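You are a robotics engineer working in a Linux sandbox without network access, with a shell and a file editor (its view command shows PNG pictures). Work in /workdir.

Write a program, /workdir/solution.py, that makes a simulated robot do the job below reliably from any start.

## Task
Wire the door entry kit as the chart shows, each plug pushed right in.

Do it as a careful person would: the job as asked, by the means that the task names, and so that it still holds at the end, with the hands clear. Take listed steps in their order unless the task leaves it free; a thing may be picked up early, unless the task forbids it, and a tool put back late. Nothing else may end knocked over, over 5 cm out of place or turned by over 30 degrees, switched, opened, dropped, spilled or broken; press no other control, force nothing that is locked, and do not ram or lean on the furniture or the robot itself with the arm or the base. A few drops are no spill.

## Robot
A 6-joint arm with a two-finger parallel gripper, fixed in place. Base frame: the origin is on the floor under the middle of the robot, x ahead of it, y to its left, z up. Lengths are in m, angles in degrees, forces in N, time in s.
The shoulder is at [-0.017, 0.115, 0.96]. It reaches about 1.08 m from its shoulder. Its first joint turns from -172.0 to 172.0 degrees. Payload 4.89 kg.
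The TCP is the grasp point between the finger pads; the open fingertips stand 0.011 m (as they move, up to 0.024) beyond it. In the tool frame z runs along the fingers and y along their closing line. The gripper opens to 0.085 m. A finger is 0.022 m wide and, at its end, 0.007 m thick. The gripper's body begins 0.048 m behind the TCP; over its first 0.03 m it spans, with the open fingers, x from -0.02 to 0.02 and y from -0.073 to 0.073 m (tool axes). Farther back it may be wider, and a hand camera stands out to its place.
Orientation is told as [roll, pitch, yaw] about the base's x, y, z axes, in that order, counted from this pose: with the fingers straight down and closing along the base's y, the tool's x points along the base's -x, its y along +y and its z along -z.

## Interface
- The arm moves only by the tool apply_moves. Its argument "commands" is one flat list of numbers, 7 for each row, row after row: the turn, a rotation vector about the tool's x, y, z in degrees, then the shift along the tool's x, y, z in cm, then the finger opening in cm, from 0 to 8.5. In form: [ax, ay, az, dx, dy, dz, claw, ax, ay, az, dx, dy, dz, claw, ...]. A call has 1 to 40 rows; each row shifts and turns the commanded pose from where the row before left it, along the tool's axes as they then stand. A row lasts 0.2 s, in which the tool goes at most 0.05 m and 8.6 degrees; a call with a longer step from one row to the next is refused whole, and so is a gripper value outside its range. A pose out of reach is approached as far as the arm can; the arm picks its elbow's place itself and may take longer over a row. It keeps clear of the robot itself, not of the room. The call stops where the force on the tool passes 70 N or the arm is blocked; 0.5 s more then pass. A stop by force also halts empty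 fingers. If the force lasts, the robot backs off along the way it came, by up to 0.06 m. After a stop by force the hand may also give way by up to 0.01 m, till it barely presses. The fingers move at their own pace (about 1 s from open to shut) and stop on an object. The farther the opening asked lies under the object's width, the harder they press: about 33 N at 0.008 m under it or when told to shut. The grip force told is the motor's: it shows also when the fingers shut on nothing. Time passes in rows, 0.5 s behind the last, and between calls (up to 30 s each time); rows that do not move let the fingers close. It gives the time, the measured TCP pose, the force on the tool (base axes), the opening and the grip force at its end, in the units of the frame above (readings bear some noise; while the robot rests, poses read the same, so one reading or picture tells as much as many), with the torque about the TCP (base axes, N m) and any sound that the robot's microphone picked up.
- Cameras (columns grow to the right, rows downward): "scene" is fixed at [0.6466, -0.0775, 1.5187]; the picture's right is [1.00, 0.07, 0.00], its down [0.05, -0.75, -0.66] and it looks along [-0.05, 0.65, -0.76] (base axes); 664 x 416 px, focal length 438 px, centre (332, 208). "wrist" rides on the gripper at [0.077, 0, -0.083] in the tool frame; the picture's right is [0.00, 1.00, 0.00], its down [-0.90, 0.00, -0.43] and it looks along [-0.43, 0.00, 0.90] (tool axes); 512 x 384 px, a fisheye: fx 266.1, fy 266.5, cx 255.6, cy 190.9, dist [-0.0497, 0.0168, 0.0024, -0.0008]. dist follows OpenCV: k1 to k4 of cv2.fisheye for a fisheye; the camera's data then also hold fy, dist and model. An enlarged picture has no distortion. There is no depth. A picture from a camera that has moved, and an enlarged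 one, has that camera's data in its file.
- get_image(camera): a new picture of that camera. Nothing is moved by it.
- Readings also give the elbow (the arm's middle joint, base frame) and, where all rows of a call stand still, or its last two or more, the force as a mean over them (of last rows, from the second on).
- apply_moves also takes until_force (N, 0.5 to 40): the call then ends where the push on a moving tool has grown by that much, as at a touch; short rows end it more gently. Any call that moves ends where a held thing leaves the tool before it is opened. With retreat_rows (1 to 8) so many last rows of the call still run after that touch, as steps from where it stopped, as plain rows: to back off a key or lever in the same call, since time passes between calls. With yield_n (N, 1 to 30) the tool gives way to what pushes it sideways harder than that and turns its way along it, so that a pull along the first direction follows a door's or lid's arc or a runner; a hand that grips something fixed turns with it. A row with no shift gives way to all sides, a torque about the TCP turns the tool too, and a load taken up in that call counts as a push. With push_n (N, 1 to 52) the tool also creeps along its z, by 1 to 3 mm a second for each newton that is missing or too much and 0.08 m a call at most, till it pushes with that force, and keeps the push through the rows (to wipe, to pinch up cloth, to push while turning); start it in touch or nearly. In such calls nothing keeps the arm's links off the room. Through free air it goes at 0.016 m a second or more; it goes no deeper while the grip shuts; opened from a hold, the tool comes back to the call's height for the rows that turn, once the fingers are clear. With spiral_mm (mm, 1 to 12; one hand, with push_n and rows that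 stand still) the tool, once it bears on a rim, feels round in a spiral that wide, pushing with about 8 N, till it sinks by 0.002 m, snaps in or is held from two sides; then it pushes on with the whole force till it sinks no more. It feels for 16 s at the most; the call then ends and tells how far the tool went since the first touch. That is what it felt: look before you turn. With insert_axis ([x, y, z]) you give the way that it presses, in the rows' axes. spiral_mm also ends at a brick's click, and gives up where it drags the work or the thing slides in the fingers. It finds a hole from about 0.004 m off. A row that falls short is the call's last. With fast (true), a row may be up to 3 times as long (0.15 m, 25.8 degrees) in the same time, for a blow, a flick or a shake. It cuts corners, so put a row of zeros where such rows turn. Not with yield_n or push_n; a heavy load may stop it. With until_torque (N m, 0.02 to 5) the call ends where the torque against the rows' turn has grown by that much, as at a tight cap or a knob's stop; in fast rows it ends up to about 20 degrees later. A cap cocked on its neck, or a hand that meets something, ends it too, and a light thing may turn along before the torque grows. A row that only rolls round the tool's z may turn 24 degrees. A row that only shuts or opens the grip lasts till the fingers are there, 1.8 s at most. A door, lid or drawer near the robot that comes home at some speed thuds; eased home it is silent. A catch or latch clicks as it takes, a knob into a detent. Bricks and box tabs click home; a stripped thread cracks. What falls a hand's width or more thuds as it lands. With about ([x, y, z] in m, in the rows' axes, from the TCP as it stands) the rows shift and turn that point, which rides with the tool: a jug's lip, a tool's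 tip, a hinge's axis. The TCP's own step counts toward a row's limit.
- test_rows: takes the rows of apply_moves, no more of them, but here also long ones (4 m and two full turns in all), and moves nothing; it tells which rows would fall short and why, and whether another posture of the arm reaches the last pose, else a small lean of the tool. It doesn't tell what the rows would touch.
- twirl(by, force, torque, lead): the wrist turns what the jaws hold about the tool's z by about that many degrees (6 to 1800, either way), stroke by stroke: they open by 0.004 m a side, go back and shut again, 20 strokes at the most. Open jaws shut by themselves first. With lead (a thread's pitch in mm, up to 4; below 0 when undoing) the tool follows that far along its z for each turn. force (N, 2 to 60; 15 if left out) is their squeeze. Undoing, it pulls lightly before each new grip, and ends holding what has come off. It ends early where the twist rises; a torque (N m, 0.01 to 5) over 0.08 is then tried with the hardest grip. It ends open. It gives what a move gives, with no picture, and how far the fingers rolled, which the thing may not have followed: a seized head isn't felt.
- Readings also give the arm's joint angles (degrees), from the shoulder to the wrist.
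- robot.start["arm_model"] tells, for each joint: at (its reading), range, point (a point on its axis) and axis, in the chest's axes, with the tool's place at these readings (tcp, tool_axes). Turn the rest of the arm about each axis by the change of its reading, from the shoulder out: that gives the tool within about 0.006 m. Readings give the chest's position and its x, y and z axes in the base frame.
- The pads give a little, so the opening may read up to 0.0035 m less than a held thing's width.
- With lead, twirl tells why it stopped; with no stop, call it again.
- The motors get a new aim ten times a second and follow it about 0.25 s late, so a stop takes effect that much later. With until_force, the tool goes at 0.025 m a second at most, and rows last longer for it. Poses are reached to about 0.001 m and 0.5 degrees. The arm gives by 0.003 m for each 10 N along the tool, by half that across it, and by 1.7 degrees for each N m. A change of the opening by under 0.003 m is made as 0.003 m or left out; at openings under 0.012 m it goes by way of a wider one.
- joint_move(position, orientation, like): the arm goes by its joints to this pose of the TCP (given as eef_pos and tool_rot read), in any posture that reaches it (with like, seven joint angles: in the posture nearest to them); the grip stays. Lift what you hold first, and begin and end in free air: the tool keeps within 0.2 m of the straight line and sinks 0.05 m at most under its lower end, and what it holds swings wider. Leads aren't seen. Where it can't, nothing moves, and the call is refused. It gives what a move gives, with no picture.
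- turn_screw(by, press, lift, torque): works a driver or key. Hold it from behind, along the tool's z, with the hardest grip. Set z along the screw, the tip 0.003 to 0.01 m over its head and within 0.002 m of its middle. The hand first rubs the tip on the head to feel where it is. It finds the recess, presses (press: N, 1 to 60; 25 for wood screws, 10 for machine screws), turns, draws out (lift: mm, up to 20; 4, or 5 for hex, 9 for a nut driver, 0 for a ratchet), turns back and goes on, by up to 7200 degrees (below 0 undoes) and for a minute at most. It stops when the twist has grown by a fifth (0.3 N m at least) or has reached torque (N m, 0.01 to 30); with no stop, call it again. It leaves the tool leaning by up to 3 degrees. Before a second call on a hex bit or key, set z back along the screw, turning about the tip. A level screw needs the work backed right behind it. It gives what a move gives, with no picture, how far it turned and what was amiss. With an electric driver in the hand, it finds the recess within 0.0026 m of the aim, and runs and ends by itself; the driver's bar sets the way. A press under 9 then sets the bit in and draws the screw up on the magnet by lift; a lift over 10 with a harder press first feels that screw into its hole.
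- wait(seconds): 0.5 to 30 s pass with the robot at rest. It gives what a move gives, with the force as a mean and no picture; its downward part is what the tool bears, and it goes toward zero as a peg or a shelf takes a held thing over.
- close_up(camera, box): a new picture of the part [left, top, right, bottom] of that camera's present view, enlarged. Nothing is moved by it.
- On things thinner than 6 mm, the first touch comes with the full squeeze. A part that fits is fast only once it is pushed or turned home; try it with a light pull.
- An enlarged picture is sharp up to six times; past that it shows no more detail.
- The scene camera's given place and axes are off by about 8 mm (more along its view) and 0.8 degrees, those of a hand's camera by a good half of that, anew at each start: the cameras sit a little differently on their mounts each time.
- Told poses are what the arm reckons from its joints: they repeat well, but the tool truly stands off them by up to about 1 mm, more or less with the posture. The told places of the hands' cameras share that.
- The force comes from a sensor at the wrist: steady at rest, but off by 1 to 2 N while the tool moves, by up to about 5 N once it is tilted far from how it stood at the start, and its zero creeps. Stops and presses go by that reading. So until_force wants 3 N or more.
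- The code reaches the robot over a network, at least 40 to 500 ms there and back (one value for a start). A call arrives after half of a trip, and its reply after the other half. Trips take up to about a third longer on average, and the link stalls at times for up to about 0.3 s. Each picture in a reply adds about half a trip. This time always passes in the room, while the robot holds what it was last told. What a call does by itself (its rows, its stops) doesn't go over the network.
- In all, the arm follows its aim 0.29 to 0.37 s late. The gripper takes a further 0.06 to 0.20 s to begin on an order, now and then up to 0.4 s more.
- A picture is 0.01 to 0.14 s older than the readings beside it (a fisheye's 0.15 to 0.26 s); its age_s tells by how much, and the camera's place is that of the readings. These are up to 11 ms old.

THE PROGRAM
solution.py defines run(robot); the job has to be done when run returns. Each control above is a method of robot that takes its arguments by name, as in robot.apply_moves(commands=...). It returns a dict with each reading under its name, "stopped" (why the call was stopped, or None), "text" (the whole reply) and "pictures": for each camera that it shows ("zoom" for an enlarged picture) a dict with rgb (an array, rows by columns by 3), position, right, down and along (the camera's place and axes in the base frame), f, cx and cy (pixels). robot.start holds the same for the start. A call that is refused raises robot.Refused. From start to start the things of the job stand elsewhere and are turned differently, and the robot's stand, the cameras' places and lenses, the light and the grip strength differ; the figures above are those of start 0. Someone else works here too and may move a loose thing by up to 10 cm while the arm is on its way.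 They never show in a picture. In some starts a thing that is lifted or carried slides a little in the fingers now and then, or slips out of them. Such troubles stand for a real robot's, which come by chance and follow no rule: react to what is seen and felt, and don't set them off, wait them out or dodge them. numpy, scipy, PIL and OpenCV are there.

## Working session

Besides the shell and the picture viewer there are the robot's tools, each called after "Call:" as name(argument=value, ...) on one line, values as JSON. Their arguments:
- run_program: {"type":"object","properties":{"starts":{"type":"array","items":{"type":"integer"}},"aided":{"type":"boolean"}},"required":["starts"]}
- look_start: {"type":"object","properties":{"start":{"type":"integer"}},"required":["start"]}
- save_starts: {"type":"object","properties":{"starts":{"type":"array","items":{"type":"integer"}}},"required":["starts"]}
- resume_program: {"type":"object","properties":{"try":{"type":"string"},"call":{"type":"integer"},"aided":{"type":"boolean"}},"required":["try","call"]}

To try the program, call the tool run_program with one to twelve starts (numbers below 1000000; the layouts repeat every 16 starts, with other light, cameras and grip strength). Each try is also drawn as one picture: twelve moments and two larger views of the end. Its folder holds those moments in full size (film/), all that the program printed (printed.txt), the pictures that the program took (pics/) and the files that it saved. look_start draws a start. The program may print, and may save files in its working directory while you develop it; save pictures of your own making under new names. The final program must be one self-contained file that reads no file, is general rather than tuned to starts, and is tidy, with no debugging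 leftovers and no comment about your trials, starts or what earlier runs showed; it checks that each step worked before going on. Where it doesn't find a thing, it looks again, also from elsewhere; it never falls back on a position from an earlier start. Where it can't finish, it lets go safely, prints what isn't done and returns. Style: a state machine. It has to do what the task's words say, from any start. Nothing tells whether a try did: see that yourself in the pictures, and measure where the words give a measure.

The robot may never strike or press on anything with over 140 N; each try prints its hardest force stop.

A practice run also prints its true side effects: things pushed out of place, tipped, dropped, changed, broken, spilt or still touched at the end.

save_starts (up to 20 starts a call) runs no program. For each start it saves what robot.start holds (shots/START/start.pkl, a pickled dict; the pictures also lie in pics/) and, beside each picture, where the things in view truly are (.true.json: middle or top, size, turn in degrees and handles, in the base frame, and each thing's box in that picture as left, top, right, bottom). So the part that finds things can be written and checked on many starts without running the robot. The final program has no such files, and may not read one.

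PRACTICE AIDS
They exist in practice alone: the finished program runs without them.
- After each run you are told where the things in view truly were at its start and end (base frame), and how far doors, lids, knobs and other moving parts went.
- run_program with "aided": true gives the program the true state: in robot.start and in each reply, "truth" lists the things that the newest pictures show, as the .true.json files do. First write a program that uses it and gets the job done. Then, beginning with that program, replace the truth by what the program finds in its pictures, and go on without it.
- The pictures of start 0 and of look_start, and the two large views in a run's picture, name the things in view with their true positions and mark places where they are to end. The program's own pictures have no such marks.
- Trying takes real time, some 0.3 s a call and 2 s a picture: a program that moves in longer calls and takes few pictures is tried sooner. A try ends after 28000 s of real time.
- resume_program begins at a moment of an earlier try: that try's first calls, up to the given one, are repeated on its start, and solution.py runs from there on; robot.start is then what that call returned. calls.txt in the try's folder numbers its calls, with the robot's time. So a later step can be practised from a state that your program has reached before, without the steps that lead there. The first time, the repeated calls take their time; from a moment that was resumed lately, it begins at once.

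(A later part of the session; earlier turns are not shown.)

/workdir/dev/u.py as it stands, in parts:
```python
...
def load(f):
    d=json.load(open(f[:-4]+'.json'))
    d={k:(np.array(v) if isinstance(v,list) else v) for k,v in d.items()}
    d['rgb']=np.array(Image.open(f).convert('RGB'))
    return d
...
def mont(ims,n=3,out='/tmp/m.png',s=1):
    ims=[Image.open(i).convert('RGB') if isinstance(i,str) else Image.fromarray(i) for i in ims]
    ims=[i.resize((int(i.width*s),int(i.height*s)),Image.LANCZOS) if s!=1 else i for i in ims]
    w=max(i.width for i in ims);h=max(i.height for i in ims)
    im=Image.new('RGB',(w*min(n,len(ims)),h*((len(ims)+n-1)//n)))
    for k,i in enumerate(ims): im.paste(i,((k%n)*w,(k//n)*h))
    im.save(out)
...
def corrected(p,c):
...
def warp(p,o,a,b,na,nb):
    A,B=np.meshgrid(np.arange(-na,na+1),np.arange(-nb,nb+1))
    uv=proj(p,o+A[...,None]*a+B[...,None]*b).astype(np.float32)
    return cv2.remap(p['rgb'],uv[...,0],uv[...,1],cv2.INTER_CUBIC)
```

View /workdir/runs/004_start0/film.png

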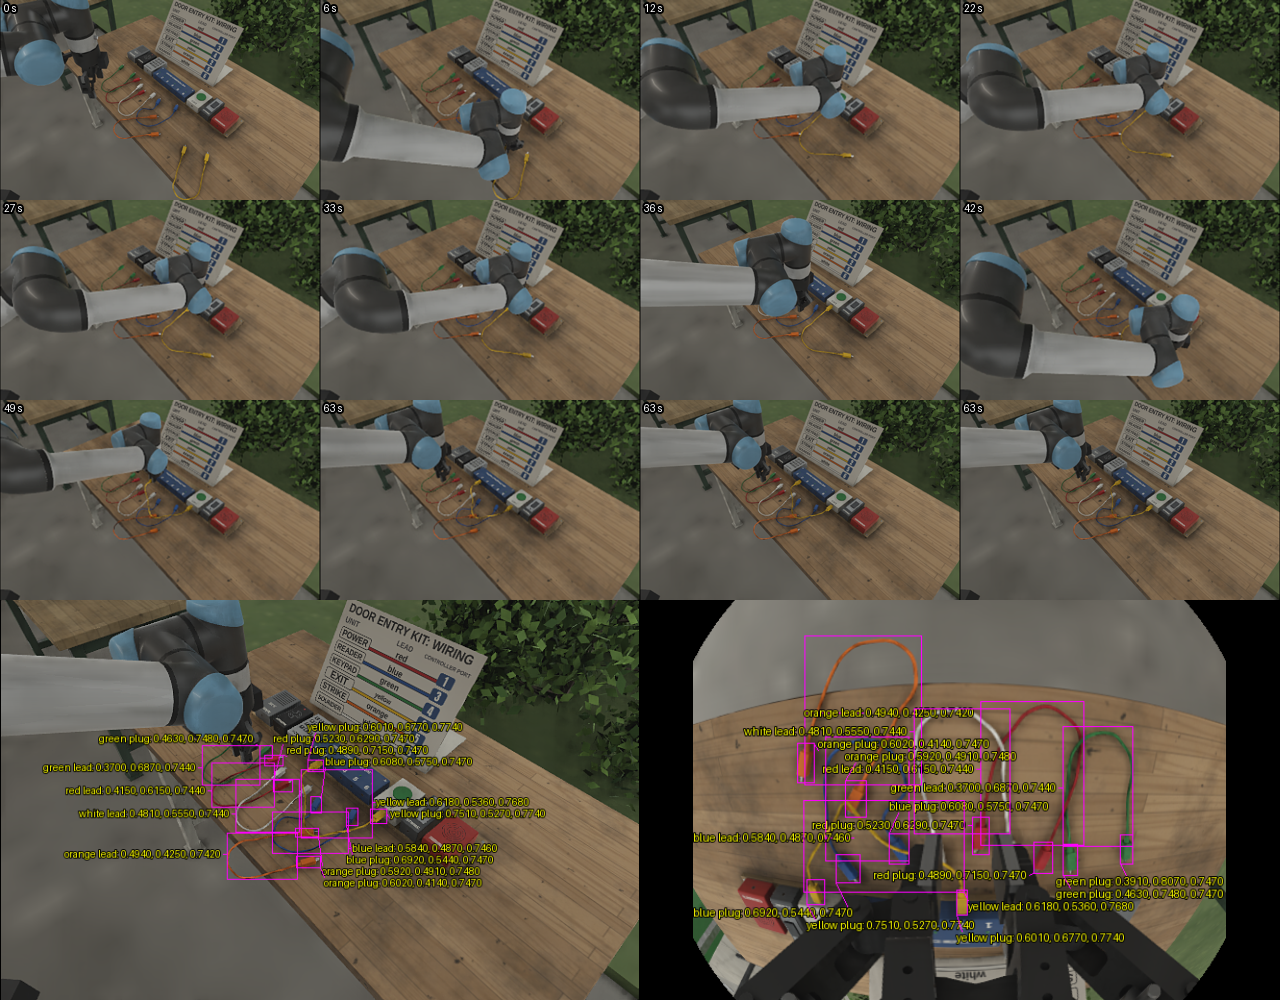

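```bash
cd /workdir; python3 -c "
from dev.u import *
d='runs/003_start0'
c=np.array([-4.8,.3,1.2,3.2,2.1,-1.4])/1000
P=[corrected(load(f),c) for f in sorted(glob.glob(d+'/pics/*wrist.png'))]
C=np.array([0.6495,0.6503,0.7735]);n=np.array([1,1,0])/2**.5;t=np.array([n[1],-n[0],0]);z=np.array([0,0,1.])
s=.0005
def grid(w,a,b):
    w=w.copy()
    w[b%20::20,a%20::20]=(0,255,255); w[b,a%20::4]=(255,0,255)
    w[b%100::100,a%100::100]=255; w[::2,a%200::200]=(255,255,0)
    return w
f=np.hstack([warp(P[i],C+t*u,t*s,-z*s,120,80)[:,:-1] for i,u in [(2,-.3),(2,-.18),(4,-.06),(5,.06),(6,.18),(6,.3)]])
g=warp(P[1],C+z*.0175,t*s,-n*s,720,200)[:260,:-1]
sc=load('runs/003_start0/pics/000_scene.png')
h=warp(sc,C+z*.0175,t*s,-n*s,720,240)[:300,:-1]
Image.fromarray(np.vstack([grid(f,720,80),grid(g,720,200),grid(h,720,240)])).save('/tmp/m.png')
"
```

```text
(no output)
```

View /tmp/m.png

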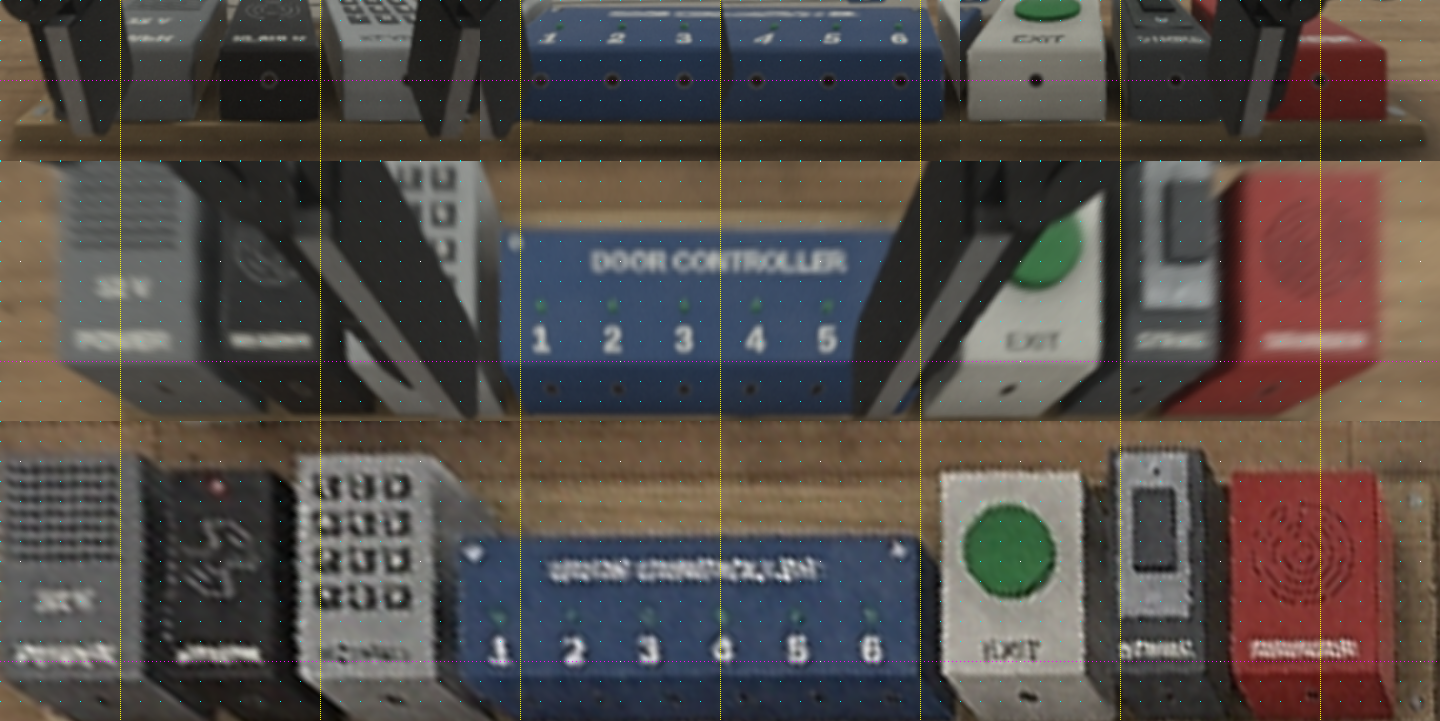

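```bash
mkdir -p /workdir/src; cd /workdir; cat > src/10_head.py <<'E'
"""Wires the door entry kit: each coloured lead from its unit to its controller port."""
import itertools

import cv2
import numpy as np
from scipy import ndimage
from scipy.optimize import least_squares, minimize
from scipy.sparse import coo_matrix
from scipy.sparse.csgraph import dijkstra
from scipy.spatial import cKDTree
from scipy.spatial.transform import Rotation

# The kit's wiring chart: lead colour -> the two sockets that it joins.
CHART = {
    "red": ("POWER", "port 1"),
    "blue": ("READER", "port 3"),
    "green": ("KEYPAD", "port 4"),
    "yellow": ("EXIT", "port 2"),
    "orange": ("STRIKE", "port 5"),
    "white": ("SOUNDER", "port 6"),
}
COLOURS = list(CHART)

# The kit's own frame: origin on the table under the middle of the controller's front face,
# x along the row to the right, y into the sockets, z up. Lengths in m.
SOCKET_X = {
    "POWER": -0.298, "READER": -0.226, "KEYPAD": -0.156,
    "port 1": -0.090, "port 2": -0.054, "port 3": -0.018,
    "port 4": 0.018, "port 5": 0.054, "port 6": 0.090,
    "EXIT": 0.158, "STRIKE": 0.228, "SOUNDER": 0.300,
}
SOCKET_Z = 0.0338
UNIT_TOP = 0.0513

# The hand, in the tool's frame.
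CAMERA_AT = np.array([0.077, 0.0, -0.083])
FINGER_TIP = 0.024
FINGER_HALF_WIDTH = 0.011
FINGER_THICKNESS = 0.007

UP = np.array([0.0, 0.0, 1.0])
FINGERS_DOWN = np.diag([-1.0, 1.0, -1.0])


# ---------------------------------------------------------------- geometry

def turn(axes, degrees):
    return Rotation.from_euler(axes, degrees, degrees=True).as_matrix()


def wrap(degrees):
    return (degrees + 180.0) % 360.0 - 180.0


def heading(vector):
    return np.degrees(np.arctan2(vector[1], vector[0]))


def direction(yaw):
    return np.array([np.cos(np.radians(yaw)), np.sin(np.radians(yaw)), 0.0])


def hand_axes(yaw, lean):
    """Tool axes facing yaw, camera at the back, with the fingertips swung ahead by lean."""
    return turn("ZY", [yaw, -lean]) @ FINGERS_DOWN


def lattice(*ranges):
    return np.stack(np.meshgrid(*ranges, indexing="ij"), axis=-1)


def box_corners(x, y, z):
    return lattice(x, y, z).reshape(-1, 3)


class Pose:
    """A rigid frame: origin p and axes R (as columns)."""

    def __init__(self, p, R):
        self.p, self.R = np.array(p, float), np.array(R, float)

    def __matmul__(self, other):
        return Pose(self.p + self.R @ other.p, self.R @ other.R)

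    def inverse(self):
        return Pose(-self.R.T @ self.p, self.R.T)

    def outer(self, points):
        return np.asarray(points) @ self.R.T + self.p

    def inner(self, points):
        return (np.asarray(points) - self.p) @ self.R

    def shifted(self, by):
        return Pose(self.p + by, self.R)

    def at_height(self, z):
        return Pose([self.p[0], self.p[1], z], self.R)


E
cat > src/20_arm.py <<'E'
# ---------------------------------------------------------------- the arm

class Arm:
    """Moves the tool through poses given in a frame of the caller's choice."""

    def __init__(self, robot):
        self.robot = robot
        self.frame = Pose(np.zeros(3), np.eye(3))
        self.reply = robot.start
        self.base_aim = self.pose
        self.opening = min(0.085, robot.start["gripper_width"])
        model = robot.start["arm_model"]
        chest = Pose(robot.start["chest position"], np.transpose(robot.start["chest axes"]))
        joints = chest.outer(model["point"])
        links = np.linalg.norm(np.diff(np.vstack([joints, chest.outer(model["tcp"])]), axis=0), axis=1)
        self.root = joints[0]
        self.span = links[2] + links[3]
        self.side_offset = (joints[5] - joints[0]) @ chest.R @ model["axis"][1]
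        self.wrist_link, self.hand_link = links[5], links[6]

    @property
    def pose(self):
        told = Pose(self.reply["eef_pos"], turn("xyz", self.reply["tool_rot"]) @ FINGERS_DOWN)
        return self.frame.inverse() @ told

    @property
    def aim(self):
        return self.frame.inverse() @ self.base_aim

    @property
    def force(self):
        return np.array(self.reply.get("mean force", self.reply["ft_force"])) @ self.frame.R

    @property
    def width(self):
        return self.reply["gripper_width"]

    def bearing(self, point):
        """The yaw under which the arm's first joint sees a point."""
        return heading(np.asarray(point)[:2] - self.frame.inner(self.root)[:2])

    def reaches(self, pose, spare=0.012):
        """Whether the elbow stays bent and the last joint within its range at this pose."""
        tool = self.frame @ pose
        wrist = tool.p - tool.R[:, 2] * self.hand_link - self.root
        radius = max(np.hypot(*wrist[:2]), 0.2)
        normal = direction(heading(wrist) - np.degrees(np.arcsin(self.side_offset / radius)) + 90)
        link = np.cross(tool.R[:, 2], normal)
        link /= np.linalg.norm(link)
        rest = wrist - link * self.wrist_link - normal * self.side_offset
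        roll = np.degrees(np.arccos(np.clip(-tool.R[:, 0] @ link, -1, 1)))
        return np.linalg.norm(rest) < self.span - spare and roll < 168

    def _between(self, start, end, step):
        """Poses from start to end; the yaw goes the way round that the last joint allows."""
        yaws, tilts = [], []
        for pose in (start, end):
            ahead = self.bearing(pose.p) - 9
            yaws.append(ahead + wrap(heading(pose.R[:, 1]) - 90 - ahead))
            tilts.append(turn("z", -yaws[-1]) @ pose.R)
        tilt = Rotation.from_matrix(tilts[0].T @ tilts[1]).as_rotvec()
        angle = abs(yaws[1] - yaws[0]) + np.degrees(np.linalg.norm(tilt))
        count = int(max(1, np.ceil(np.linalg.norm(end.p - start.p) / step), np.ceil(angle / 8.3)))
        return [Pose(start.p + s * (end.p - start.p),
                     turn("z", yaws[0] + s * (yaws[1] - yaws[0])) @ tilts[0]
                     @ Rotation.from_rotvec(s * tilt).as_matrix())
                for s in np.arange(1, count + 1) / count]

    def move(self, *waypoints, opening=None, step=0.045, rest=1, **options):
        """Goes through the waypoints and rests for some rows. False if the move was stopped."""
        if opening is not None:
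            self.opening = opening
        path = [self.aim]
        for waypoint in waypoints:
            path += self._between(path[-1], waypoint, step)
        path += [path[-1]] * rest
        for first in range(0, len(path) - 1, 40):
            part = path[first:first + 41]
            rows = []
            for before, after in zip(part, part[1:]):
                change = before.inverse() @ after
                rows += [*Rotation.from_matrix(change.R).as_rotvec(degrees=True),
                         *(change.p * 100), self.opening * 100]
            self.reply = self.robot.apply_moves(commands=[round(float(x), 5) for x in rows], **options)
            if self.reply["stopped"]:
                self.base_aim = self.frame @ self.pose
                return False
            self.base_aim = self.frame @ part[-1]
        return True


E
cat > src/30_cam.py <<'E'
# ---------------------------------------------------------------- pictures

class View:
    """A picture and its camera. mount corrects the camera's told place (shift, turn)."""

    def __init__(self, picture, frame=None, mount=np.zeros(6), hand=None, opening=0.085):
        self.picture, self.hand, self.opening = picture, hand, opening
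        self.rgb = np.ascontiguousarray(picture["rgb"])
        axes = np.transpose([picture["right"], picture["down"], picture["along"]])
        self.camera = Pose(picture["position"], axes) @ Pose(mount[:3], Rotation.from_rotvec(mount[3:]).as_matrix())
        if frame is not None:
            self.camera = frame.inverse() @ self.camera

    def project(self, points):
        """Pixel places of points; those behind the camera land far outside."""
        lens = self.picture
        local = self.camera.inner(points)
        if lens.get("model") == "fisheye":
            radius = np.hypot(local[..., 0], local[..., 1]) + 1e-12
            angle = np.arctan2(radius, local[..., 2])
            scale = angle * np.polyval([*lens["dist"][::-1], 1.0], angle ** 2) / radius
            scale = np.where(angle < 1.03, scale, 10 / radius)
        else:
            scale = 1 / np.maximum(local[..., 2], 1e-4)
        return np.stack([lens["cx"] + lens["f"] * scale * local[..., 0],
                         lens["cy"] + lens.get("fy", lens["f"]) * scale * local[..., 1]], axis=-1)

    def sample(self, image, points, smooth=True, outside=0):
        """The image's values where the points show."""
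        places = self.project(points).astype(np.float32)
        flat = places.reshape(-1, 2)
        table = np.pad(flat, ((0, -len(flat) % 256), (0, 0))).reshape(-1, 256, 2)
        values = cv2.remap(image, table, None, cv2.INTER_LINEAR if smooth else cv2.INTER_NEAREST,
                           borderValue=(outside,) * 4)
        return values.reshape(-1, *image.shape[2:])[:len(flat)].reshape(places.shape[:-1] + image.shape[2:])

    def hand_mask(self):
        """The pixels that the gripper covers."""
        mask = np.zeros(self.rgb.shape[:2], np.uint8)
        if self.hand is None:
            return mask > 0
        gap = self.opening / 2
        tip = FINGER_TIP + 0.0015 - 0.013 * (self.opening / 0.085) ** 3
        parts = [box_corners([-0.02, 0.04], [-0.045, 0.045], [-0.07, -0.045])]
        for side in (np.array([1, 1]), np.array([-1, -1])):
            parts.append(box_corners([-0.013, 0.013], side * [gap - 0.001, gap + 0.009], [-0.03, tip]))
            parts.append(box_corners([-0.016, 0.016], side * [gap + 0.004, gap + 0.028], [-0.04, tip - 0.022]))
            parts.append(box_corners([-0.02, 0.022], side * [gap + 0.004, 0.075], [-0.07, tip - 0.042]))
        for part in parts:
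            edges = part[:, None, None] + (part[None] - part[:, None])[:, :, None] * np.linspace(0, 0.5, 4)[:, None]
            places = self.project(self.hand.outer(edges.reshape(-1, 3)))
            places = places[np.abs(places - 256).max(axis=1) < 1500]
            if len(places) > 2:
                cv2.fillConvexPoly(mask, cv2.convexHull(places.astype(np.int32)), 1)
        return mask > 0


E
cat > src/40_kit.py <<'E'
# ---------------------------------------------------------------- finding the kit

def paint_masks(rgb):
    """Soft masks of the blue controller, the green button and the red sounder."""
    red, green, blue = np.moveaxis(cv2.GaussianBlur(rgb.astype(np.float32), (0, 0), 0.8) + 4, 2, 0)
    masks = [(blue > 1.45 * red) & (blue > 1.15 * green),
             (green > 1.4 * red) & (green > 1.25 * blue),
             (red > 1.8 * green) & (green < 1.35 * blue) & (red > 1.6 * blue)]
    return [cv2.GaussianBlur(mask.astype(np.float32), (0, 0), 1.5) for mask in masks]


def paint_pattern():
    """For each paint, points on the kit's top with weights: plus on the paint, minus beside it."""
    pattern = []
    for (x, y), (half_x, half_y), power in (((0.0, 0.033), (0.113, 0.033), 20),
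                                            ((SOCKET_X["EXIT"], 0.055), (0.022, 0.022), 2),
                                            ((SOCKET_X["SOUNDER"], 0.047), (0.035, 0.047), 20)):
        offsets = box_corners(np.arange(-half_x - 0.01, half_x + 0.012, 0.004),
                              np.arange(-half_y + 0.002, half_y + 0.012, 0.004), [0.0])
        on = np.abs(offsets[:, 0] / half_x) ** power + np.abs(offsets[:, 1] / half_y) ** power < 1
        pattern.append((offsets + [x, y, UNIT_TOP], np.where(on, 1 / on.sum(), -0.6 / (~on).sum())))
    return pattern


def kit_pose(values):
    return Pose(values[:3], turn("z", np.degrees(values[3])))


def find_kit(views):
    """The kit's rough frame from its painted tops, or None."""
    pattern = paint_pattern()
    masks = [paint_masks(view.rgb) for view in views]

    def scores(values, chosen, stride=1):
        pose = kit_pose(values)
        return np.array([[views[i].sample(mask, pose.outer(points[::stride])) @ weights[::stride] * stride
                          for mask, (points, weights) in zip(masks[i], pattern)] for i in chosen])

    everyone = range(len(views))
    guesses = []
    for i, view in enumerate(views):
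        for height in np.arange(0.5, view.camera.p[2] - 0.2, 0.03)[:16]:
            plane = lattice(np.arange(-1.2, 1.2, 0.008), np.arange(-1.2, 1.2, 0.008), [height + UNIT_TOP])[:, :, 0]
            blobs, count = ndimage.label(ndimage.binary_opening(view.sample(masks[i][0], plane) > 0.3, np.ones((3, 3))))
            for blob in range(1, count + 1):
                points = plane[blobs == blob][:, :2]
                if 110 < len(points) < 480:
                    along = np.linalg.svd(points - points.mean(axis=0), full_matrices=False)[2][0]
                    for yaw in heading(along) + np.array([-4, 0, 4, 176, 180, 184]):
                        origin = points.mean(axis=0) - 0.028 * direction(yaw + 90)[:2]
                        guesses.append(np.array([*origin, height, np.radians(yaw)]))
    guesses.sort(key=lambda guess: -scores(guess, everyone, 3).sum())
    fits = [minimize(lambda values: -scores(values, everyone).sum(), guess, method="Nelder-Mead",
                     options={"initial_simplex": np.vstack([guess, guess + np.diag([0.015, 0.015, 0.02, 0.04])]),
                              "xatol": 5e-4, "fatol": 2e-3}) for guess in guesses[:4]]
    if not fits:
        return None
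    best = min(fits, key=lambda fit: fit.fun).x
    return kit_pose(best) if scores(best, everyone).max(axis=0).min() > 0.35 else None


def socket_map(view, centre, reach):
    """How much each spot of the front face near centre looks like a dark hole in a bright ring."""
    cell, rim = 0.00025, 16
    steps = np.arange(-reach - rim, reach + rim + 1) * cell
    face = lattice(steps, [0.0], steps)[:, 0] + centre
    radius = np.hypot(*np.mgrid[-rim:rim + 1, -rim:rim + 1]) * cell
    template = np.clip((radius - 0.0026) / 0.0009, 0, 1).astype(np.float32)
    grey = view.sample(view.rgb.mean(axis=2, dtype=np.float32), face)
    match = cv2.matchTemplate(grey, template, cv2.TM_CCOEFF_NORMED, mask=(radius < 0.004).astype(np.float32))
    return np.nan_to_num(match, posinf=0, neginf=0).clip(-1, 1), face[rim:-rim, rim:-rim]


def spot_sockets(view, sockets, reach):
    """Pixel places of the open sockets in a view; all must be off their guess by about the same."""
    free = (~view.hand_mask()).astype(np.uint8)
    around = box_corners([-0.006, 0.006], [0.0], [-0.006, 0.006])
    maps = {}
    for name, centre in sockets.items():
        sight = centre - view.camera.p
        if sight[1] / (sight @ sight) > 1.6 and view.sample(free, centre + around, smooth=False).all():
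            maps[name] = socket_map(view, centre, reach)
    if not maps:
        return {}
    together = sum(ndimage.maximum_filter(match.clip(0) ** 2, 7) for match, _ in maps.values())
    peak = np.unravel_index(together.argmax(), together.shape)
    near = np.hypot(*(np.indices(together.shape) - np.reshape(peak, (2, 1, 1)))) < 11
    found = {}
    for name, (match, face) in maps.items():
        best = (match * near).max()
        if best > 0.72:
            weight = (match * near - best + 0.08).clip(0)
            found[name] = view.project(np.tensordot(weight, face, 2) / weight.sum())
    return found


def calibrate(shots, frame):
    """Fits the kit's frame, its sockets and the hand camera's mount to sightings of the sockets.

    shots holds (picture, hand pose in the base frame, opening). Gives None if the fit is poor.
    """
    names = list(SOCKET_X)
    nominal = np.array([[SOCKET_X[name], 0.0, SOCKET_Z] for name in names])
    values = np.concatenate([frame.p, [np.radians(heading(frame.R[:, 0]))], np.zeros(6 + len(names))])
    looseness = np.array([0.005] * 3 + [0.008] * 3 + [0.0007] * len(names))

    def unpack(values):
        return kit_pose(values), values[4:10], dict(zip(names, nominal + np.outer(values[10:], [1, 0, 0])))

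    def misfit(values):
        frame, mount, sockets = unpack(values)
        errors = [(View(shot[0], frame, mount).project([sockets[name] for name in found]) - list(found.values())).ravel()
                  for shot, found in zip(shots, sightings) if found]
        return np.concatenate(errors + [0.3 * values[4:] / looseness])

    for reach in (56, 20, 10):
        frame, mount, sockets = unpack(values)
        sightings = [spot_sockets(View(picture, frame, mount, frame.inverse() @ hand, opening), sockets, reach)
                     for picture, hand, opening in shots]
        count = sum(map(len, sightings))
        if count < 2.5 * len(shots):
            return None
        fit = least_squares(misfit, values, loss="soft_l1", f_scale=0.4, x_scale=0.001)
        values = fit.x
    error = np.median(np.abs(fit.fun[:2 * count]))
    log("calib", [len(s) for s in sightings], round(error, 3), values[:4].round(4), (values[4:] * 1000).round(1))  #D
    return unpack(values) if error < 0.6 else None


E
cat > dev/build.py <<'E'
import glob,sys,re
parts=[open(f).read() for f in sorted(glob.glob('/workdir/src/[1-8]*.py'))]
mode=sys.argv[1]
if mode=='final':
    t=''.join(parts)
    t=''.join(l for l in t.splitlines(True) if not l.rstrip().endswith('#D'))
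    t=t.rstrip()+'\n'
else:
    t=''.join(parts)+open('/workdir/dev/dbg.py').read()+(open(mode).read() if mode!='debug' else '')
open(sys.argv[2] if len(sys.argv)>2 else '/workdir/solution.py','w').write(t)
E
cat > dev/dbg.py <<'E'

import pickle, time
np.set_printoptions(suppress=True, linewidth=200)
_LOG = []
def log(*a):
    if __name__ == "sol": return print(*a)
    if not _LOG: _LOG.append(open("log.txt", "w", buffering=1))
    print(*a, file=_LOG[0])
def dump(name, obj):
    if __name__ != "sol": pickle.dump(obj, open(name + ".pkl", "wb"))
E
cat > dev/t_survey.py <<'E'
def view_pose(arm, target, yaw, lean, distance, slant):
    for l in np.arange(lean, 46, 2.5):
        R = hand_axes(yaw, l)
        sight = np.array([-np.sin(np.radians(slant)), 0, np.cos(np.radians(slant))])
        pose = Pose(np.asarray(target) - R @ (CAMERA_AT + distance * sight), R)
        if arm.reaches(pose): break
    log('lean', l)
    return pose
def run(robot):
    arm = Arm(robot)
    def shot():
        log(arm.reply['joint angles'], arm.reply['stopped'], ((arm.pose.p-arm.aim.p)*1000).round(1), arm.pose.p.round(3))
        return robot.get_image(camera='wrist')['pictures']['wrist'], arm.frame @ arm.pose, arm.width
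    views = [View(p) for p in robot.start['pictures'].values()]
    arm.frame = find_kit(views)
    log(arm.frame.p)
    arm.move(view_pose(arm, [0.1, 0.03, 0.05], 90, 5, 0.32, 22))
    arm.frame = find_kit([views[0], View(shot()[0])])
    log(arm.frame.p)
    shots = []
    for x, yaw, lean, d, slant in [(0.22,90,25,.19,25),(.2,140,20,.19,28),(.05,40,30,.19,28),(0,90,-5,.2,42),(0,90,38,.17,12),(-.05,140,30,.19,28),(-.2,40,20,.19,28),(-.22,90,25,.19,25)]:
        arm.move(view_pose(arm, [x, 0, SOCKET_Z], yaw, lean, d, slant), rest=2)
        shots.append(shot())
    dump('cal', ([(a,(b.p,b.R),c) for a,b,c in shots], (arm.frame.p, arm.frame.R)))
    arm.frame, mount, sockets = calibrate(shots, arm.frame)
    sv = []
    for x in (-.36,-.18,0,.18,.36):
        arm.move(view_pose(arm, [x, -.15, 0], 90, -15, .27, 18), rest=2)
        sv.append(shot())
    dump('survey', ([(a,(b.p,b.R),c) for a,b,c in sv], (arm.frame.p, arm.frame.R), mount))
    arm.move(view_pose(arm, [0, -.15, 0], 90, -15, .42, 18), rest=2)
    dump('truth', robot.get_image(camera='wrist').get('truth'))
E
python3 dev/build.py dev/t_survey.py; cp solution.py sol.py; python3 -c "
from sol import *
for s in range(16):
    d=pickle.load(open(f'shots/{s}/start.pkl','rb'))
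    t=time.time();k=find_kit([View(p) for p in d['pictures'].values()]);t=time.time()-t
    k2=find_kit([View(d['pictures']['scene'])])
    print(s,k and (k.p.round(3),round(heading(k.R[:,1]),1),k.inner([.06,0,0]).round(3)),k2 and k2.p.round(3),round(t,1))
"
```

```text
0 (array([0.639, 0.65 , 0.745]), np.float64(47.0), array([ 0.02 , -0.87 , -0.745])) [0.635 0.634 0.762] 0.4
1 (array([0.574, 0.58 , 0.739]), np.float64(46.9), array([ 0.021, -0.774, -0.739])) [0.572 0.594 0.727] 0.3
2 (array([0.655, 0.639, 0.754]), np.float64(51.9), array([-0.074, -0.87 , -0.754])) [0.643 0.656 0.77 ] 0.4
3 (array([0.644, 0.512, 0.741]), np.float64(47.1), array([-0.079, -0.773, -0.741])) [0.645 0.507 0.755] 0.3
4 (array([0.724, 0.579, 0.731]), np.float64(50.3), array([-0.141, -0.87 , -0.731])) [0.726 0.571 0.749] 0.4
5 (array([0.672, 0.648, 0.666]), np.float64(46.2), array([ 0.007, -0.892, -0.666])) [0.66  0.587 0.742] 0.4
6 (array([0.574, 0.656, 0.712]), np.float64(46.1), array([ 0.084, -0.829, -0.712])) [0.578 0.638 0.744] 0.3
7 (array([0.655, 0.636, 0.751]), np.float64(45.0), array([ 0.03 , -0.87 , -0.751])) [0.651 0.639 0.758] 0.3
8 (array([0.684, 0.536, 0.745]), np.float64(51.2), array([-0.151, -0.809, -0.745])) [0.7   0.552 0.742] 0.3
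9 (array([0.613, 0.545, 0.735]), np.float64(49.2), array([-0.062, -0.774, -0.735])) [0.619 0.555 0.741] 0.3
10 (array([0.699, 0.664, 0.67 ]), np.float64(44.6), array([ 0.025, -0.921, -0.67 ])) [0.743 0.642 0.639] 0.3
11 (array([0.652, 0.509, 0.737]), np.float64(46.9), array([-0.085, -0.776, -0.737])) [0.651 0.519 0.725] 0.3
12 (array([0.694, 0.51 , 0.74 ]), np.float64(46.0), array([-0.102, -0.808, -0.74 ])) [0.726 0.494 0.702] 0.3
13 (array([0.691, 0.537, 0.726]), np.float64(49.6), array([-0.133, -0.818, -0.726])) None 0.3
14 (array([0.617, 0.546, 0.75 ]), np.float64(45.0), array([-0.007, -0.779, -0.75 ])) [0.618 0.548 0.75 ] 0.3
15 (array([0.583, 0.575, 0.736]), np.float64(46.6), array([ 0.015, -0.777, -0.736])) [0.604 0.569 0.716] 0.3
```

```bash
cd /workdir; python3 - <<'E'
t=open('dev/t_survey.py').read()
t=t.replace("""    arm.move(view_pose(arm, [0.1, 0.03, 0.05], 90, 5, 0.32, 22))
    arm.frame = find_kit([views[0], View(shot()[0])])
""","""    views = []
    h = arm.pose.p[2]
    for x in (-0.02, 0.22):
        arm.move(Pose([x, -0.1, h], hand_axes(90, 12)), rest=2)
        views.append(View(shot()[0]))
    arm.frame = find_kit(views)
""")
open('dev/t_survey.py','w').write(t)
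E
python3 dev/build.py dev/t_survey.py
```

```text
(no output)
```

Call:
run_program(starts=[5,10,12,7], aided=true)

```text
start 5: the program crashed; ended at 34 s after 20 calls; force stops 0; side effects: none; picture: runs/005_start5/film.png
truly, at the start (base frame, m): red lead middle [0.371, 0.59, 0.744]; red plug middle [0.429, 0.692, 0.747], turned -50.0 degrees; red plug middle [0.481, 0.622, 0.747], turned -53.0 degrees; blue lead middle [0.531, 0.399, 0.743]; blue plug middle [0.589, 0.5, 0.747], turned -53.0 degrees; blue plug middle [0.643, 0.428, 0.747], turned -53.0 degrees; green lead middle [0.374, 0.612, 0.743]; green plug middle [0.393, 0.72, 0.747], turned -39.0 degrees; green plug middle [0.479, 0.677, 0.747], turned -36.0 degrees; yellow lead middle [0.636, 0.233, 0.743]; yellow plug middle [0.667, 0.345, 0.747], turned -38.0 degrees; yellow plug middle [0.737, 0.289, 0.747], turned -38.0 degrees; orange lead middle [0.658, 0.342, 0.743]; orange plug middle [0.734, 0.43, 0.747], turned -64.0 degrees; orange plug middle [0.774, 0.349, 0.747], turned -64.0 degrees; white lead middle [0.487, 0.437, 0.744]
truly, at the end (base frame, m): red lead middle [0.371, 0.59, 0.744]; red plug middle [0.429, 0.692, 0.747], turned -50.0 degrees; red plug middle [0.481, 0.622, 0.747], turned -53.0 degrees; blue lead middle [0.531, 0.399, 0.743]; blue plug middle [0.589, 0.5, 0.747], turned -53.0 degrees; blue plug middle [0.643, 0.428, 0.747], turned -53.0 degrees; green lead middle [0.374, 0.612, 0.743]; green plug middle [0.393, 0.72, 0.747], turned -39.0 degrees; green plug middle [0.479, 0.677, 0.747], turned -36.0 degrees; yellow lead middle [0.636, 0.233, 0.743]; yellow plug middle [0.667, 0.345, 0.747], turned -38.0 degrees; yellow plug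 middle [0.737, 0.289, 0.747], turned -38.0 degrees; orange lead middle [0.658, 0.342, 0.743]; orange plug middle [0.734, 0.43, 0.747], turned -64.0 degrees; orange plug middle [0.774, 0.349, 0.747], turned -64.0 degrees; white lead middle [0.487, 0.437, 0.744]
Traceback (most recent call last):
  File "solution.py", line 416, in run
    arm.frame, mount, sockets = calibrate(shots, arm.frame)
    ^^^^^^^^^^^^^^^^^^^^^^^^^
TypeError: cannot unpack non-iterable NoneType object

start 10: the program crashed; ended at 32 s after 20 calls; force stops 0; side effects: none; picture: runs/005_start10/film.png
truly, at the start (base frame, m): red lead middle [0.283, 0.681, 0.744]; red plug middle [0.381, 0.754, 0.747], turned -73.0 degrees; red plug middle [0.391, 0.665, 0.747], turned -72.0 degrees; blue lead middle [0.523, 0.541, 0.744]; blue plug middle [0.591, 0.634, 0.747], turned -59.0 degrees; blue plug middle [0.639, 0.557, 0.747], turned -60.0 degrees; green lead middle [0.273, 0.683, 0.745]; green plug middle [0.21, 0.777, 0.747], turned 2.0 degrees; green plug middle [0.337, 0.801, 0.747], turned -10.0 degrees; yellow lead middle [0.61, 0.291, 0.741]; yellow plug middle [0.643, 0.402, 0.747], turned -40.0 degrees; yellow plug middle [0.713, 0.345, 0.747], turned -40.0 degrees; orange lead middle [0.489, 0.451, 0.744]; orange plug middle [0.556, 0.547, 0.747], turned -57.0 degrees; orange plug middle [0.604, 0.469, 0.747], turned -58.0 degrees; white lead middle [0.456, 0.608, 0.744]
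truly, at the end (base frame, m): red lead middle [0.283, 0.681, 0.744]; red plug middle [0.381, 0.754, 0.747], turned -73.0 degrees; red plug middle [0.391, 0.665, 0.747], turned -72.0 degrees; blue lead middle [0.523, 0.541, 0.744]; blue plug middle [0.591, 0.634, 0.747], turned -59.0 degrees; blue plug middle [0.639, 0.557, 0.747], turned -60.0 degrees; green lead middle [0.273, 0.683, 0.745]; green plug middle [0.21, 0.777, 0.747], turned 2.0 degrees; green plug middle [0.337, 0.801, 0.747], turned -10.0 degrees; yellow lead middle [0.61, 0.291, 0.741]; yellow plug middle [0.713, 0.345, 0.747], turned -40.0 degrees; orange lead middle [0.489, 0.451, 0.744]; orange plug middle [0.556, 0.547, 0.747], turned -57.0 degrees; white lead middle [0.456, 0.608, 0.744]; white plug middle [0.484, 0.722, 0.747], turned -37.0 degrees; white plug middle [0.553, 0.668, 0.747], turned -34.0 degrees
Traceback (most recent call last):
  File "solution.py", line 416, in run
    arm.frame, mount, sockets = calibrate(shots, arm.frame)
    ^^^^^^^^^^^^^^^^^^^^^^^^^
TypeError: cannot unpack non-iterable NoneType object

start 12: the program ran to its end; ended at 52 s after 32 calls; force stops 0; side effects: none; picture: runs/005_start12/film.png
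truly, at the start (base frame, m): red lead middle [0.473, 0.503, 0.743]; red plug middle [0.492, 0.619, 0.747], turned -33.0 degrees; red plug middle [0.568, 0.569, 0.747], turned -34.0 degrees; blue lead middle [0.575, 0.42, 0.743]; blue plug middle [0.643, 0.519, 0.747], turned -55.0 degrees; blue plug middle [0.686, 0.439, 0.747], turned -57.0 degrees; green lead middle [0.374, 0.529, 0.744]; green plug middle [0.435, 0.629, 0.747], turned -53.0 degrees; green plug middle [0.488, 0.554, 0.747], turned -56.0 degrees; yellow lead middle [0.705, 0.189, 0.743]; yellow plug middle [0.769, 0.286, 0.747], turned -55.0 degrees; yellow plug middle [0.818, 0.213, 0.747], turned -57.0 degrees; orange lead middle [0.633, 0.275, 0.743]; orange plug middle [0.688, 0.387, 0.747], turned -43.0 degrees; orange plug middle [0.732, 0.311, 0.747], turned -44.0 degrees; white lead middle [0.567, 0.446, 0.744]
truly, at the end (base frame, m): red lead middle [0.473, 0.503, 0.743]; red plug middle [0.492, 0.619, 0.747], turned -33.0 degrees; red plug middle [0.568, 0.569, 0.747], turned -34.0 degrees; blue lead middle [0.575, 0.42, 0.743]; blue plug middle [0.643, 0.519, 0.747], turned -55.0 degrees; blue plug middle [0.686, 0.439, 0.747], turned -57.0 degrees; green lead middle [0.374, 0.529, 0.744]; green plug middle [0.435, 0.629, 0.747], turned -53.0 degrees; green plug middle [0.488, 0.554, 0.747], turned -56.0 degrees; yellow lead middle [0.705, 0.189, 0.743]; yellow plug middle [0.769, 0.286, 0.747], turned -55.0 degrees; yellow plug middle [0.818, 0.213, 0.747], turned -57.0 degrees; orange lead middle [0.633, 0.275, 0.743]; orange plug middle [0.688, 0.387, 0.747], turned -43.0 degrees; orange plug middle [0.732, 0.311, 0.747], turned -44.0 degrees; white lead middle [0.567, 0.446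, 0.744]

start 7: the program ran to its end; ended at 57 s after 32 calls; force stops 0; side effects: none; picture: runs/005_start7/film.png
truly, at the start (base frame, m): red lead middle [0.367, 0.511, 0.741]; red plug middle [0.4, 0.621, 0.747], turned -41.0 degrees; red plug middle [0.471, 0.565, 0.747], turned -40.0 degrees; blue lead middle [0.555, 0.466, 0.743]; blue plug middle [0.598, 0.574, 0.747], turned -45.0 degrees; blue plug middle [0.662, 0.511, 0.747], turned -45.0 degrees; green lead middle [0.313, 0.611, 0.742]; green plug middle [0.306, 0.727, 0.747], turned -19.0 degrees; green plug middle [0.391, 0.697, 0.747], turned -19.0 degrees; yellow lead middle [0.743, 0.206, 0.743]; yellow plug middle [0.718, 0.32, 0.747], turned -10.0 degrees; yellow plug middle [0.807, 0.304, 0.747], turned -10.0 degrees; orange lead middle [0.633, 0.326, 0.743]; orange plug middle [0.644, 0.441, 0.747], turned -28.0 degrees; orange plug middle [0.723, 0.399, 0.747], turned -28.0 degrees; white lead middle [0.441, 0.549, 0.743]
truly, at the end (base frame, m): red lead middle [0.367, 0.511, 0.741]; red plug middle [0.4, 0.621, 0.747], turned -41.0 degrees; red plug middle [0.471, 0.565, 0.747], turned -40.0 degrees; blue lead middle [0.555, 0.466, 0.743]; blue plug middle [0.598, 0.574, 0.747], turned -45.0 degrees; blue plug middle [0.662, 0.511, 0.747], turned -45.0 degrees; green lead middle [0.313, 0.611, 0.742]; green plug middle [0.306, 0.727, 0.747], turned -19.0 degrees; green plug middle [0.391, 0.697, 0.747], turned -19.0 degrees; yellow lead middle [0.743, 0.206, 0.743]; yellow plug middle [0.718, 0.32, 0.747], turned -10.0 degrees; yellow plug middle [0.807, 0.304, 0.747], turned -10.0 degrees; orange lead middle [0.633, 0.326, 0.743]; orange plug middle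 [0.644, 0.441, 0.747], turned -28.0 degrees; orange plug middle [0.723, 0.399, 0.747], turned -28.0 degrees; white lead middle [0.441, 0.549, 0.743]
```

```bash
cd /workdir; for d in $(ls -d runs/* | tail -4); do echo $d; grep -v -e lean -e '^\[.*,' $d/log.txt; grep -v None $d/log.txt | grep ',.*stop'; done; grep -e lean -e '^\[.*,' $d/log.txt | paste - - | cut -c1-110
```

```text
runs/005_start10
[0.69886015 0.66350541 0.67017492]
[0.62621588 0.69022107 0.7362846 ]
runs/005_start12
[0.69429227 0.51035421 0.74027982]
[0.71893364 0.5085101  0.73373377]
calib [6, 3, 6, 0, 9, 6, 3, 7] 0.071 [ 0.7207  0.5086  0.7396 -0.7855] [-4.9  1.3  2.  -8.   4.3  3.3 -1.8  0.2  0.1  0.1  0.   0.1  0.1  0.   0.1  0.1  0.2 -0.1]
runs/005_start5
[0.67197364 0.64833546 0.66628183]
[0.65417993 0.58695404 0.73353098]
runs/005_start7
[0.65464338 0.63614874 0.75108312]
[0.65670585 0.6594335  0.72617799]
calib [6, 3, 6, 1, 8, 6, 3, 6] 0.14 [ 0.6492  0.6509  0.7388 -0.7854] [  3.6   1.9  -8.4   2.5 -11.5   0.2  -1.5   0.3   0.2   0.3   0.2   0.1  -0.   -0.1  -0.1   0.    0.   -0.1]
[38.3, 32.9, 0.0, 71.7, 116.7, 88.7, -6.6] None [-0.5 -0.6  0. ] [-0.021 -0.101  0.251]	[19.8, 36.1, 0.0, 66.2
lean 25.0	[21.7, 51.2, 0.0, 70.6, 144.9, 80.2, -22.1] None [-0.1 -0.5  0.8] [ 0.22  -0.041  0.114]
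lean 20.0	[18.7, 59.7, 0.0, 48.0, 112.4, 70.3, -76.4] None [-0.3  0.   0.1] [ 0.231 -0.026  0.109]
lean 30.0	[44.5, 54.5, 0.0, 67.1, 142.6, 112.2, 44.4] None [-0.4 -0.4  0.7] [ 0.009 -0.034  0.102]
lean -5.0	[38.9, 60.0, 0.0, 43.4, 98.5, 90.6, -6.9] None [ 0.4 -0.3  0.9] [ 0.    -0.051  0.105]
lean 38.0	[37.6, 50.4, 0.0, 79.2, 167.3, 85.0, -6.6] None [-0.2 -0.5  0.4] [-0.    -0.019  0.126]
lean 30.0	[32.0, 52.4, 0.0, 69.6, 136.4, 63.1, -60.2] None [ 0.1 -0.5  0.4] [-0.009 -0.035  0.102]
lean 20.0	[58.9, 63.9, 0.0, 40.9, 114.6, 107.6, 61.3] None [ 0.  -1.1  0.6] [-0.231 -0.027  0.11 ]
lean 25.0	[54.7, 53.9, 0.0, 65.6, 144.4, 93.8, 7.9] None [-0.5 -0.3  0.3] [-0.22  -0.041  0.114]
lean -15.0	[61.8, 74.7, 0.0, 3.2, 68.7, 87.1, 16.2] None [17.1  8.9 -8.2] [-0.343 -0.102  0.161]
lean -15.0	[49.9, 53.8, 0.0, 44.4, 88.6, 88.9, 4.5] None [18.   8.3 -8.2] [-0.162 -0.103  0.161]
lean -15.0	[37.3, 49.4, 0.0, 52.6, 92.4, 91.0, -7.9] None [17.7  9.2 -8.4] [ 0.018 -0.102  0.161]
lean -15.0	[24.9, 51.9, 0.0, 48.2, 90.9, 93.0, -20.2] None [17.5  9.2 -9.2] [ 0.197 -0.102  0.16 ]
lean -15.0	[14.0, 64.1, 0.0, 25.0, 80.5, 95.1, -30.9] None [18.2 10.  -9.7] [ 0.378 -0.101  0.16 ]
lean -15.0	
```

```bash
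cd /workdir; python3 - <<'E'
import re
def sub(f,a,b):
    t=open(f).read(); assert a in t,(f,a); open(f,'w').write(t.replace(a,b))
sub('src/10_head.py','-0.298','-0.300')
sub('src/20_arm.py','''        links = np.linalg.norm(np.diff(np.vstack([joints, chest.outer(model["tcp"])]), axis=0), axis=1)
        self.root = joints[0]
        self.span = links[2] + links[3]
        self.side_offset = (joints[5] - joints[0]) @ chest.R @ model["axis"][1]
        self.wrist_link, self.hand_link = links[5], links[6]
''','''        links = np.diff(np.vstack([joints, chest.outer(model["tcp"])]), axis=0)
        across = chest.R @ model["axis"][1]
        self.root = joints[0]
        self.span = np.linalg.norm(np.cross(links[2:4], across), axis=1).sum()
        self.side_offset = (joints[5] - joints[0]) @ across
        self.wrist_link, self.hand_link = np.linalg.norm(links[5:7], axis=1)
''')
sub('src/20_arm.py','''            if self.reply["stopped"]:
''','''            give = 0.003 + 0.0003 * np.linalg.norm(self.force)
            if self.reply["stopped"] or np.linalg.norm(self.pose.p - part[-1].p) > give:
                log("STOP", self.reply["stopped"], (self.pose.p - part[-1].p).round(4), self.force.round(1), self.reply["text"].split("chest axes")[1].split("\\n")[1:])  #D
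''')
sub('src/40_kit.py','''    return pattern
''','''    for paint, x, half_x in ((0, 0.0, 0.113), (2, SOCKET_X["SOUNDER"], 0.035)):
        face = box_corners(np.arange(x - half_x + 0.002, x + half_x, 0.004), [0.0], np.arange(0.0, UNIT_TOP, 0.004))
        on = face[:, 2] > BOARD_TOP
        points, weights = pattern[paint]
        pattern[paint] = (np.vstack([points, face]),
                          np.concatenate([0.6 * weights, np.where(on, 0.4 / on.sum(), -0.25 / (~on).sum())]))
    return pattern
''')
sub('src/40_kit.py',"points on the kit's top with","points on the kit with")
sub('src/10_head.py','UNIT_TOP = 0.0513\n','BOARD_TOP = 0.013\nUNIT_TOP = 0.0513\n')
sub('src/40_kit.py','(56, 20, 10)','(100, 30, 10)')
E
cat > dev/ed.py <<'E'
def sub(f,a,b):
    t=open(f).read(); assert t.count(a)==1,(f,a,t.count(a)); open(f,'w').write(t.replace(a,b))
E
python3 dev/build.py debug sol.py; python3 -c "
from sol import *
from dev.u import load,glob
for s in (5,10,12,7):
    d=f'runs/005_start{s}'
    sh,fr=pickle.load(open(d+'/cal.pkl','rb'));sh=[(a,Pose(*b),c) for a,b,c in sh]
    k=find_kit([View(load(f)) for f in sorted(glob.glob(d+'/pics/*wrist.png'))[1:3]]);print(fr[0].round(3),k.p.round(3),heading(k.R[:,0]))
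    t=time.time();calibrate(sh,k);print(time.time()-t)
for s in range(16):
    d=pickle.load(open(f'shots/{s}/start.pkl','rb'))
    k=find_kit([View(p) for p in d['pictures'].values()]);print(k and k.p[2].round(3),end=' ')
d=pickle.load(open(f'shots/{s}/start.pkl','rb'))
class Rb: start=d
a=Arm(Rb);print(a.span,a.side_offset,a.wrist_link,a.hand_link)
"
```

```text
[0.654 0.587 0.734] [0.656 0.591 0.734] -46.03885537631808
0.4818108081817627
[0.626 0.69  0.736] [0.625 0.689 0.738] -44.82620972369828
0.4803314208984375
[0.719 0.509 0.734] [0.721 0.513 0.735] -45.57855555465328
calib [6, 3, 6, 0, 9, 6, 2, 7] 0.065 [ 0.7207  0.5085  0.7396 -0.7855] [-4.9  1.3  2.  -8.   4.3  3.3  0.1  0.   0.   0.  -0.1 -0.   0.  -0.  -0.   0.   0.1 -0.2]
0.981428861618042
[0.657 0.659 0.726] [0.657 0.66  0.727] -45.25075591157992
calib [6, 3, 6, 1, 8, 6, 3, 6] 0.136 [ 0.6493  0.6508  0.7388 -0.7854] [  3.6   1.9  -8.4   2.5 -11.5   0.2   0.4   0.2   0.1   0.2   0.   -0.   -0.1  -0.2  -0.2  -0.1  -0.1  -0.2]
1.0679261684417725
0.747 0.741 0.753 0.74 0.732 0.733 0.727 0.749 0.745 0.735 0.732 0.739 0.744 0.731 0.749 0.737 0.816988489731725 0.13401740144278074 0.14136435759207755 0.14210059816913945
```

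```bash
cd /workdir; python3 -c "
from sol import *
from dev.u import load,glob,mont
ims=[]
for s in (5,10,12,7):
    d=f'runs/005_start{s}'
    sh,fr=pickle.load(open(d+'/cal.pkl','rb'));sh=[(a,Pose(*b),c) for a,b,c in sh]
    for i in (0,3) if s!=5 else (7,3):
        v=View(sh[i][0],hand=sh[i][1]);im=v.rgb.copy();m=v.hand_mask();im[m&~ndimage.binary_erosion(m)]=(255,0,255)
        for x in SOCKET_X.values(): cv2.circle(im,tuple(v.project(Pose(*fr).outer([x,0,SOCKET_Z])).astype(int).tolist()),1,(0,255,255))
        ims.append(im)
mont(ims[:6],3)
"
```

```text
(no output)
```

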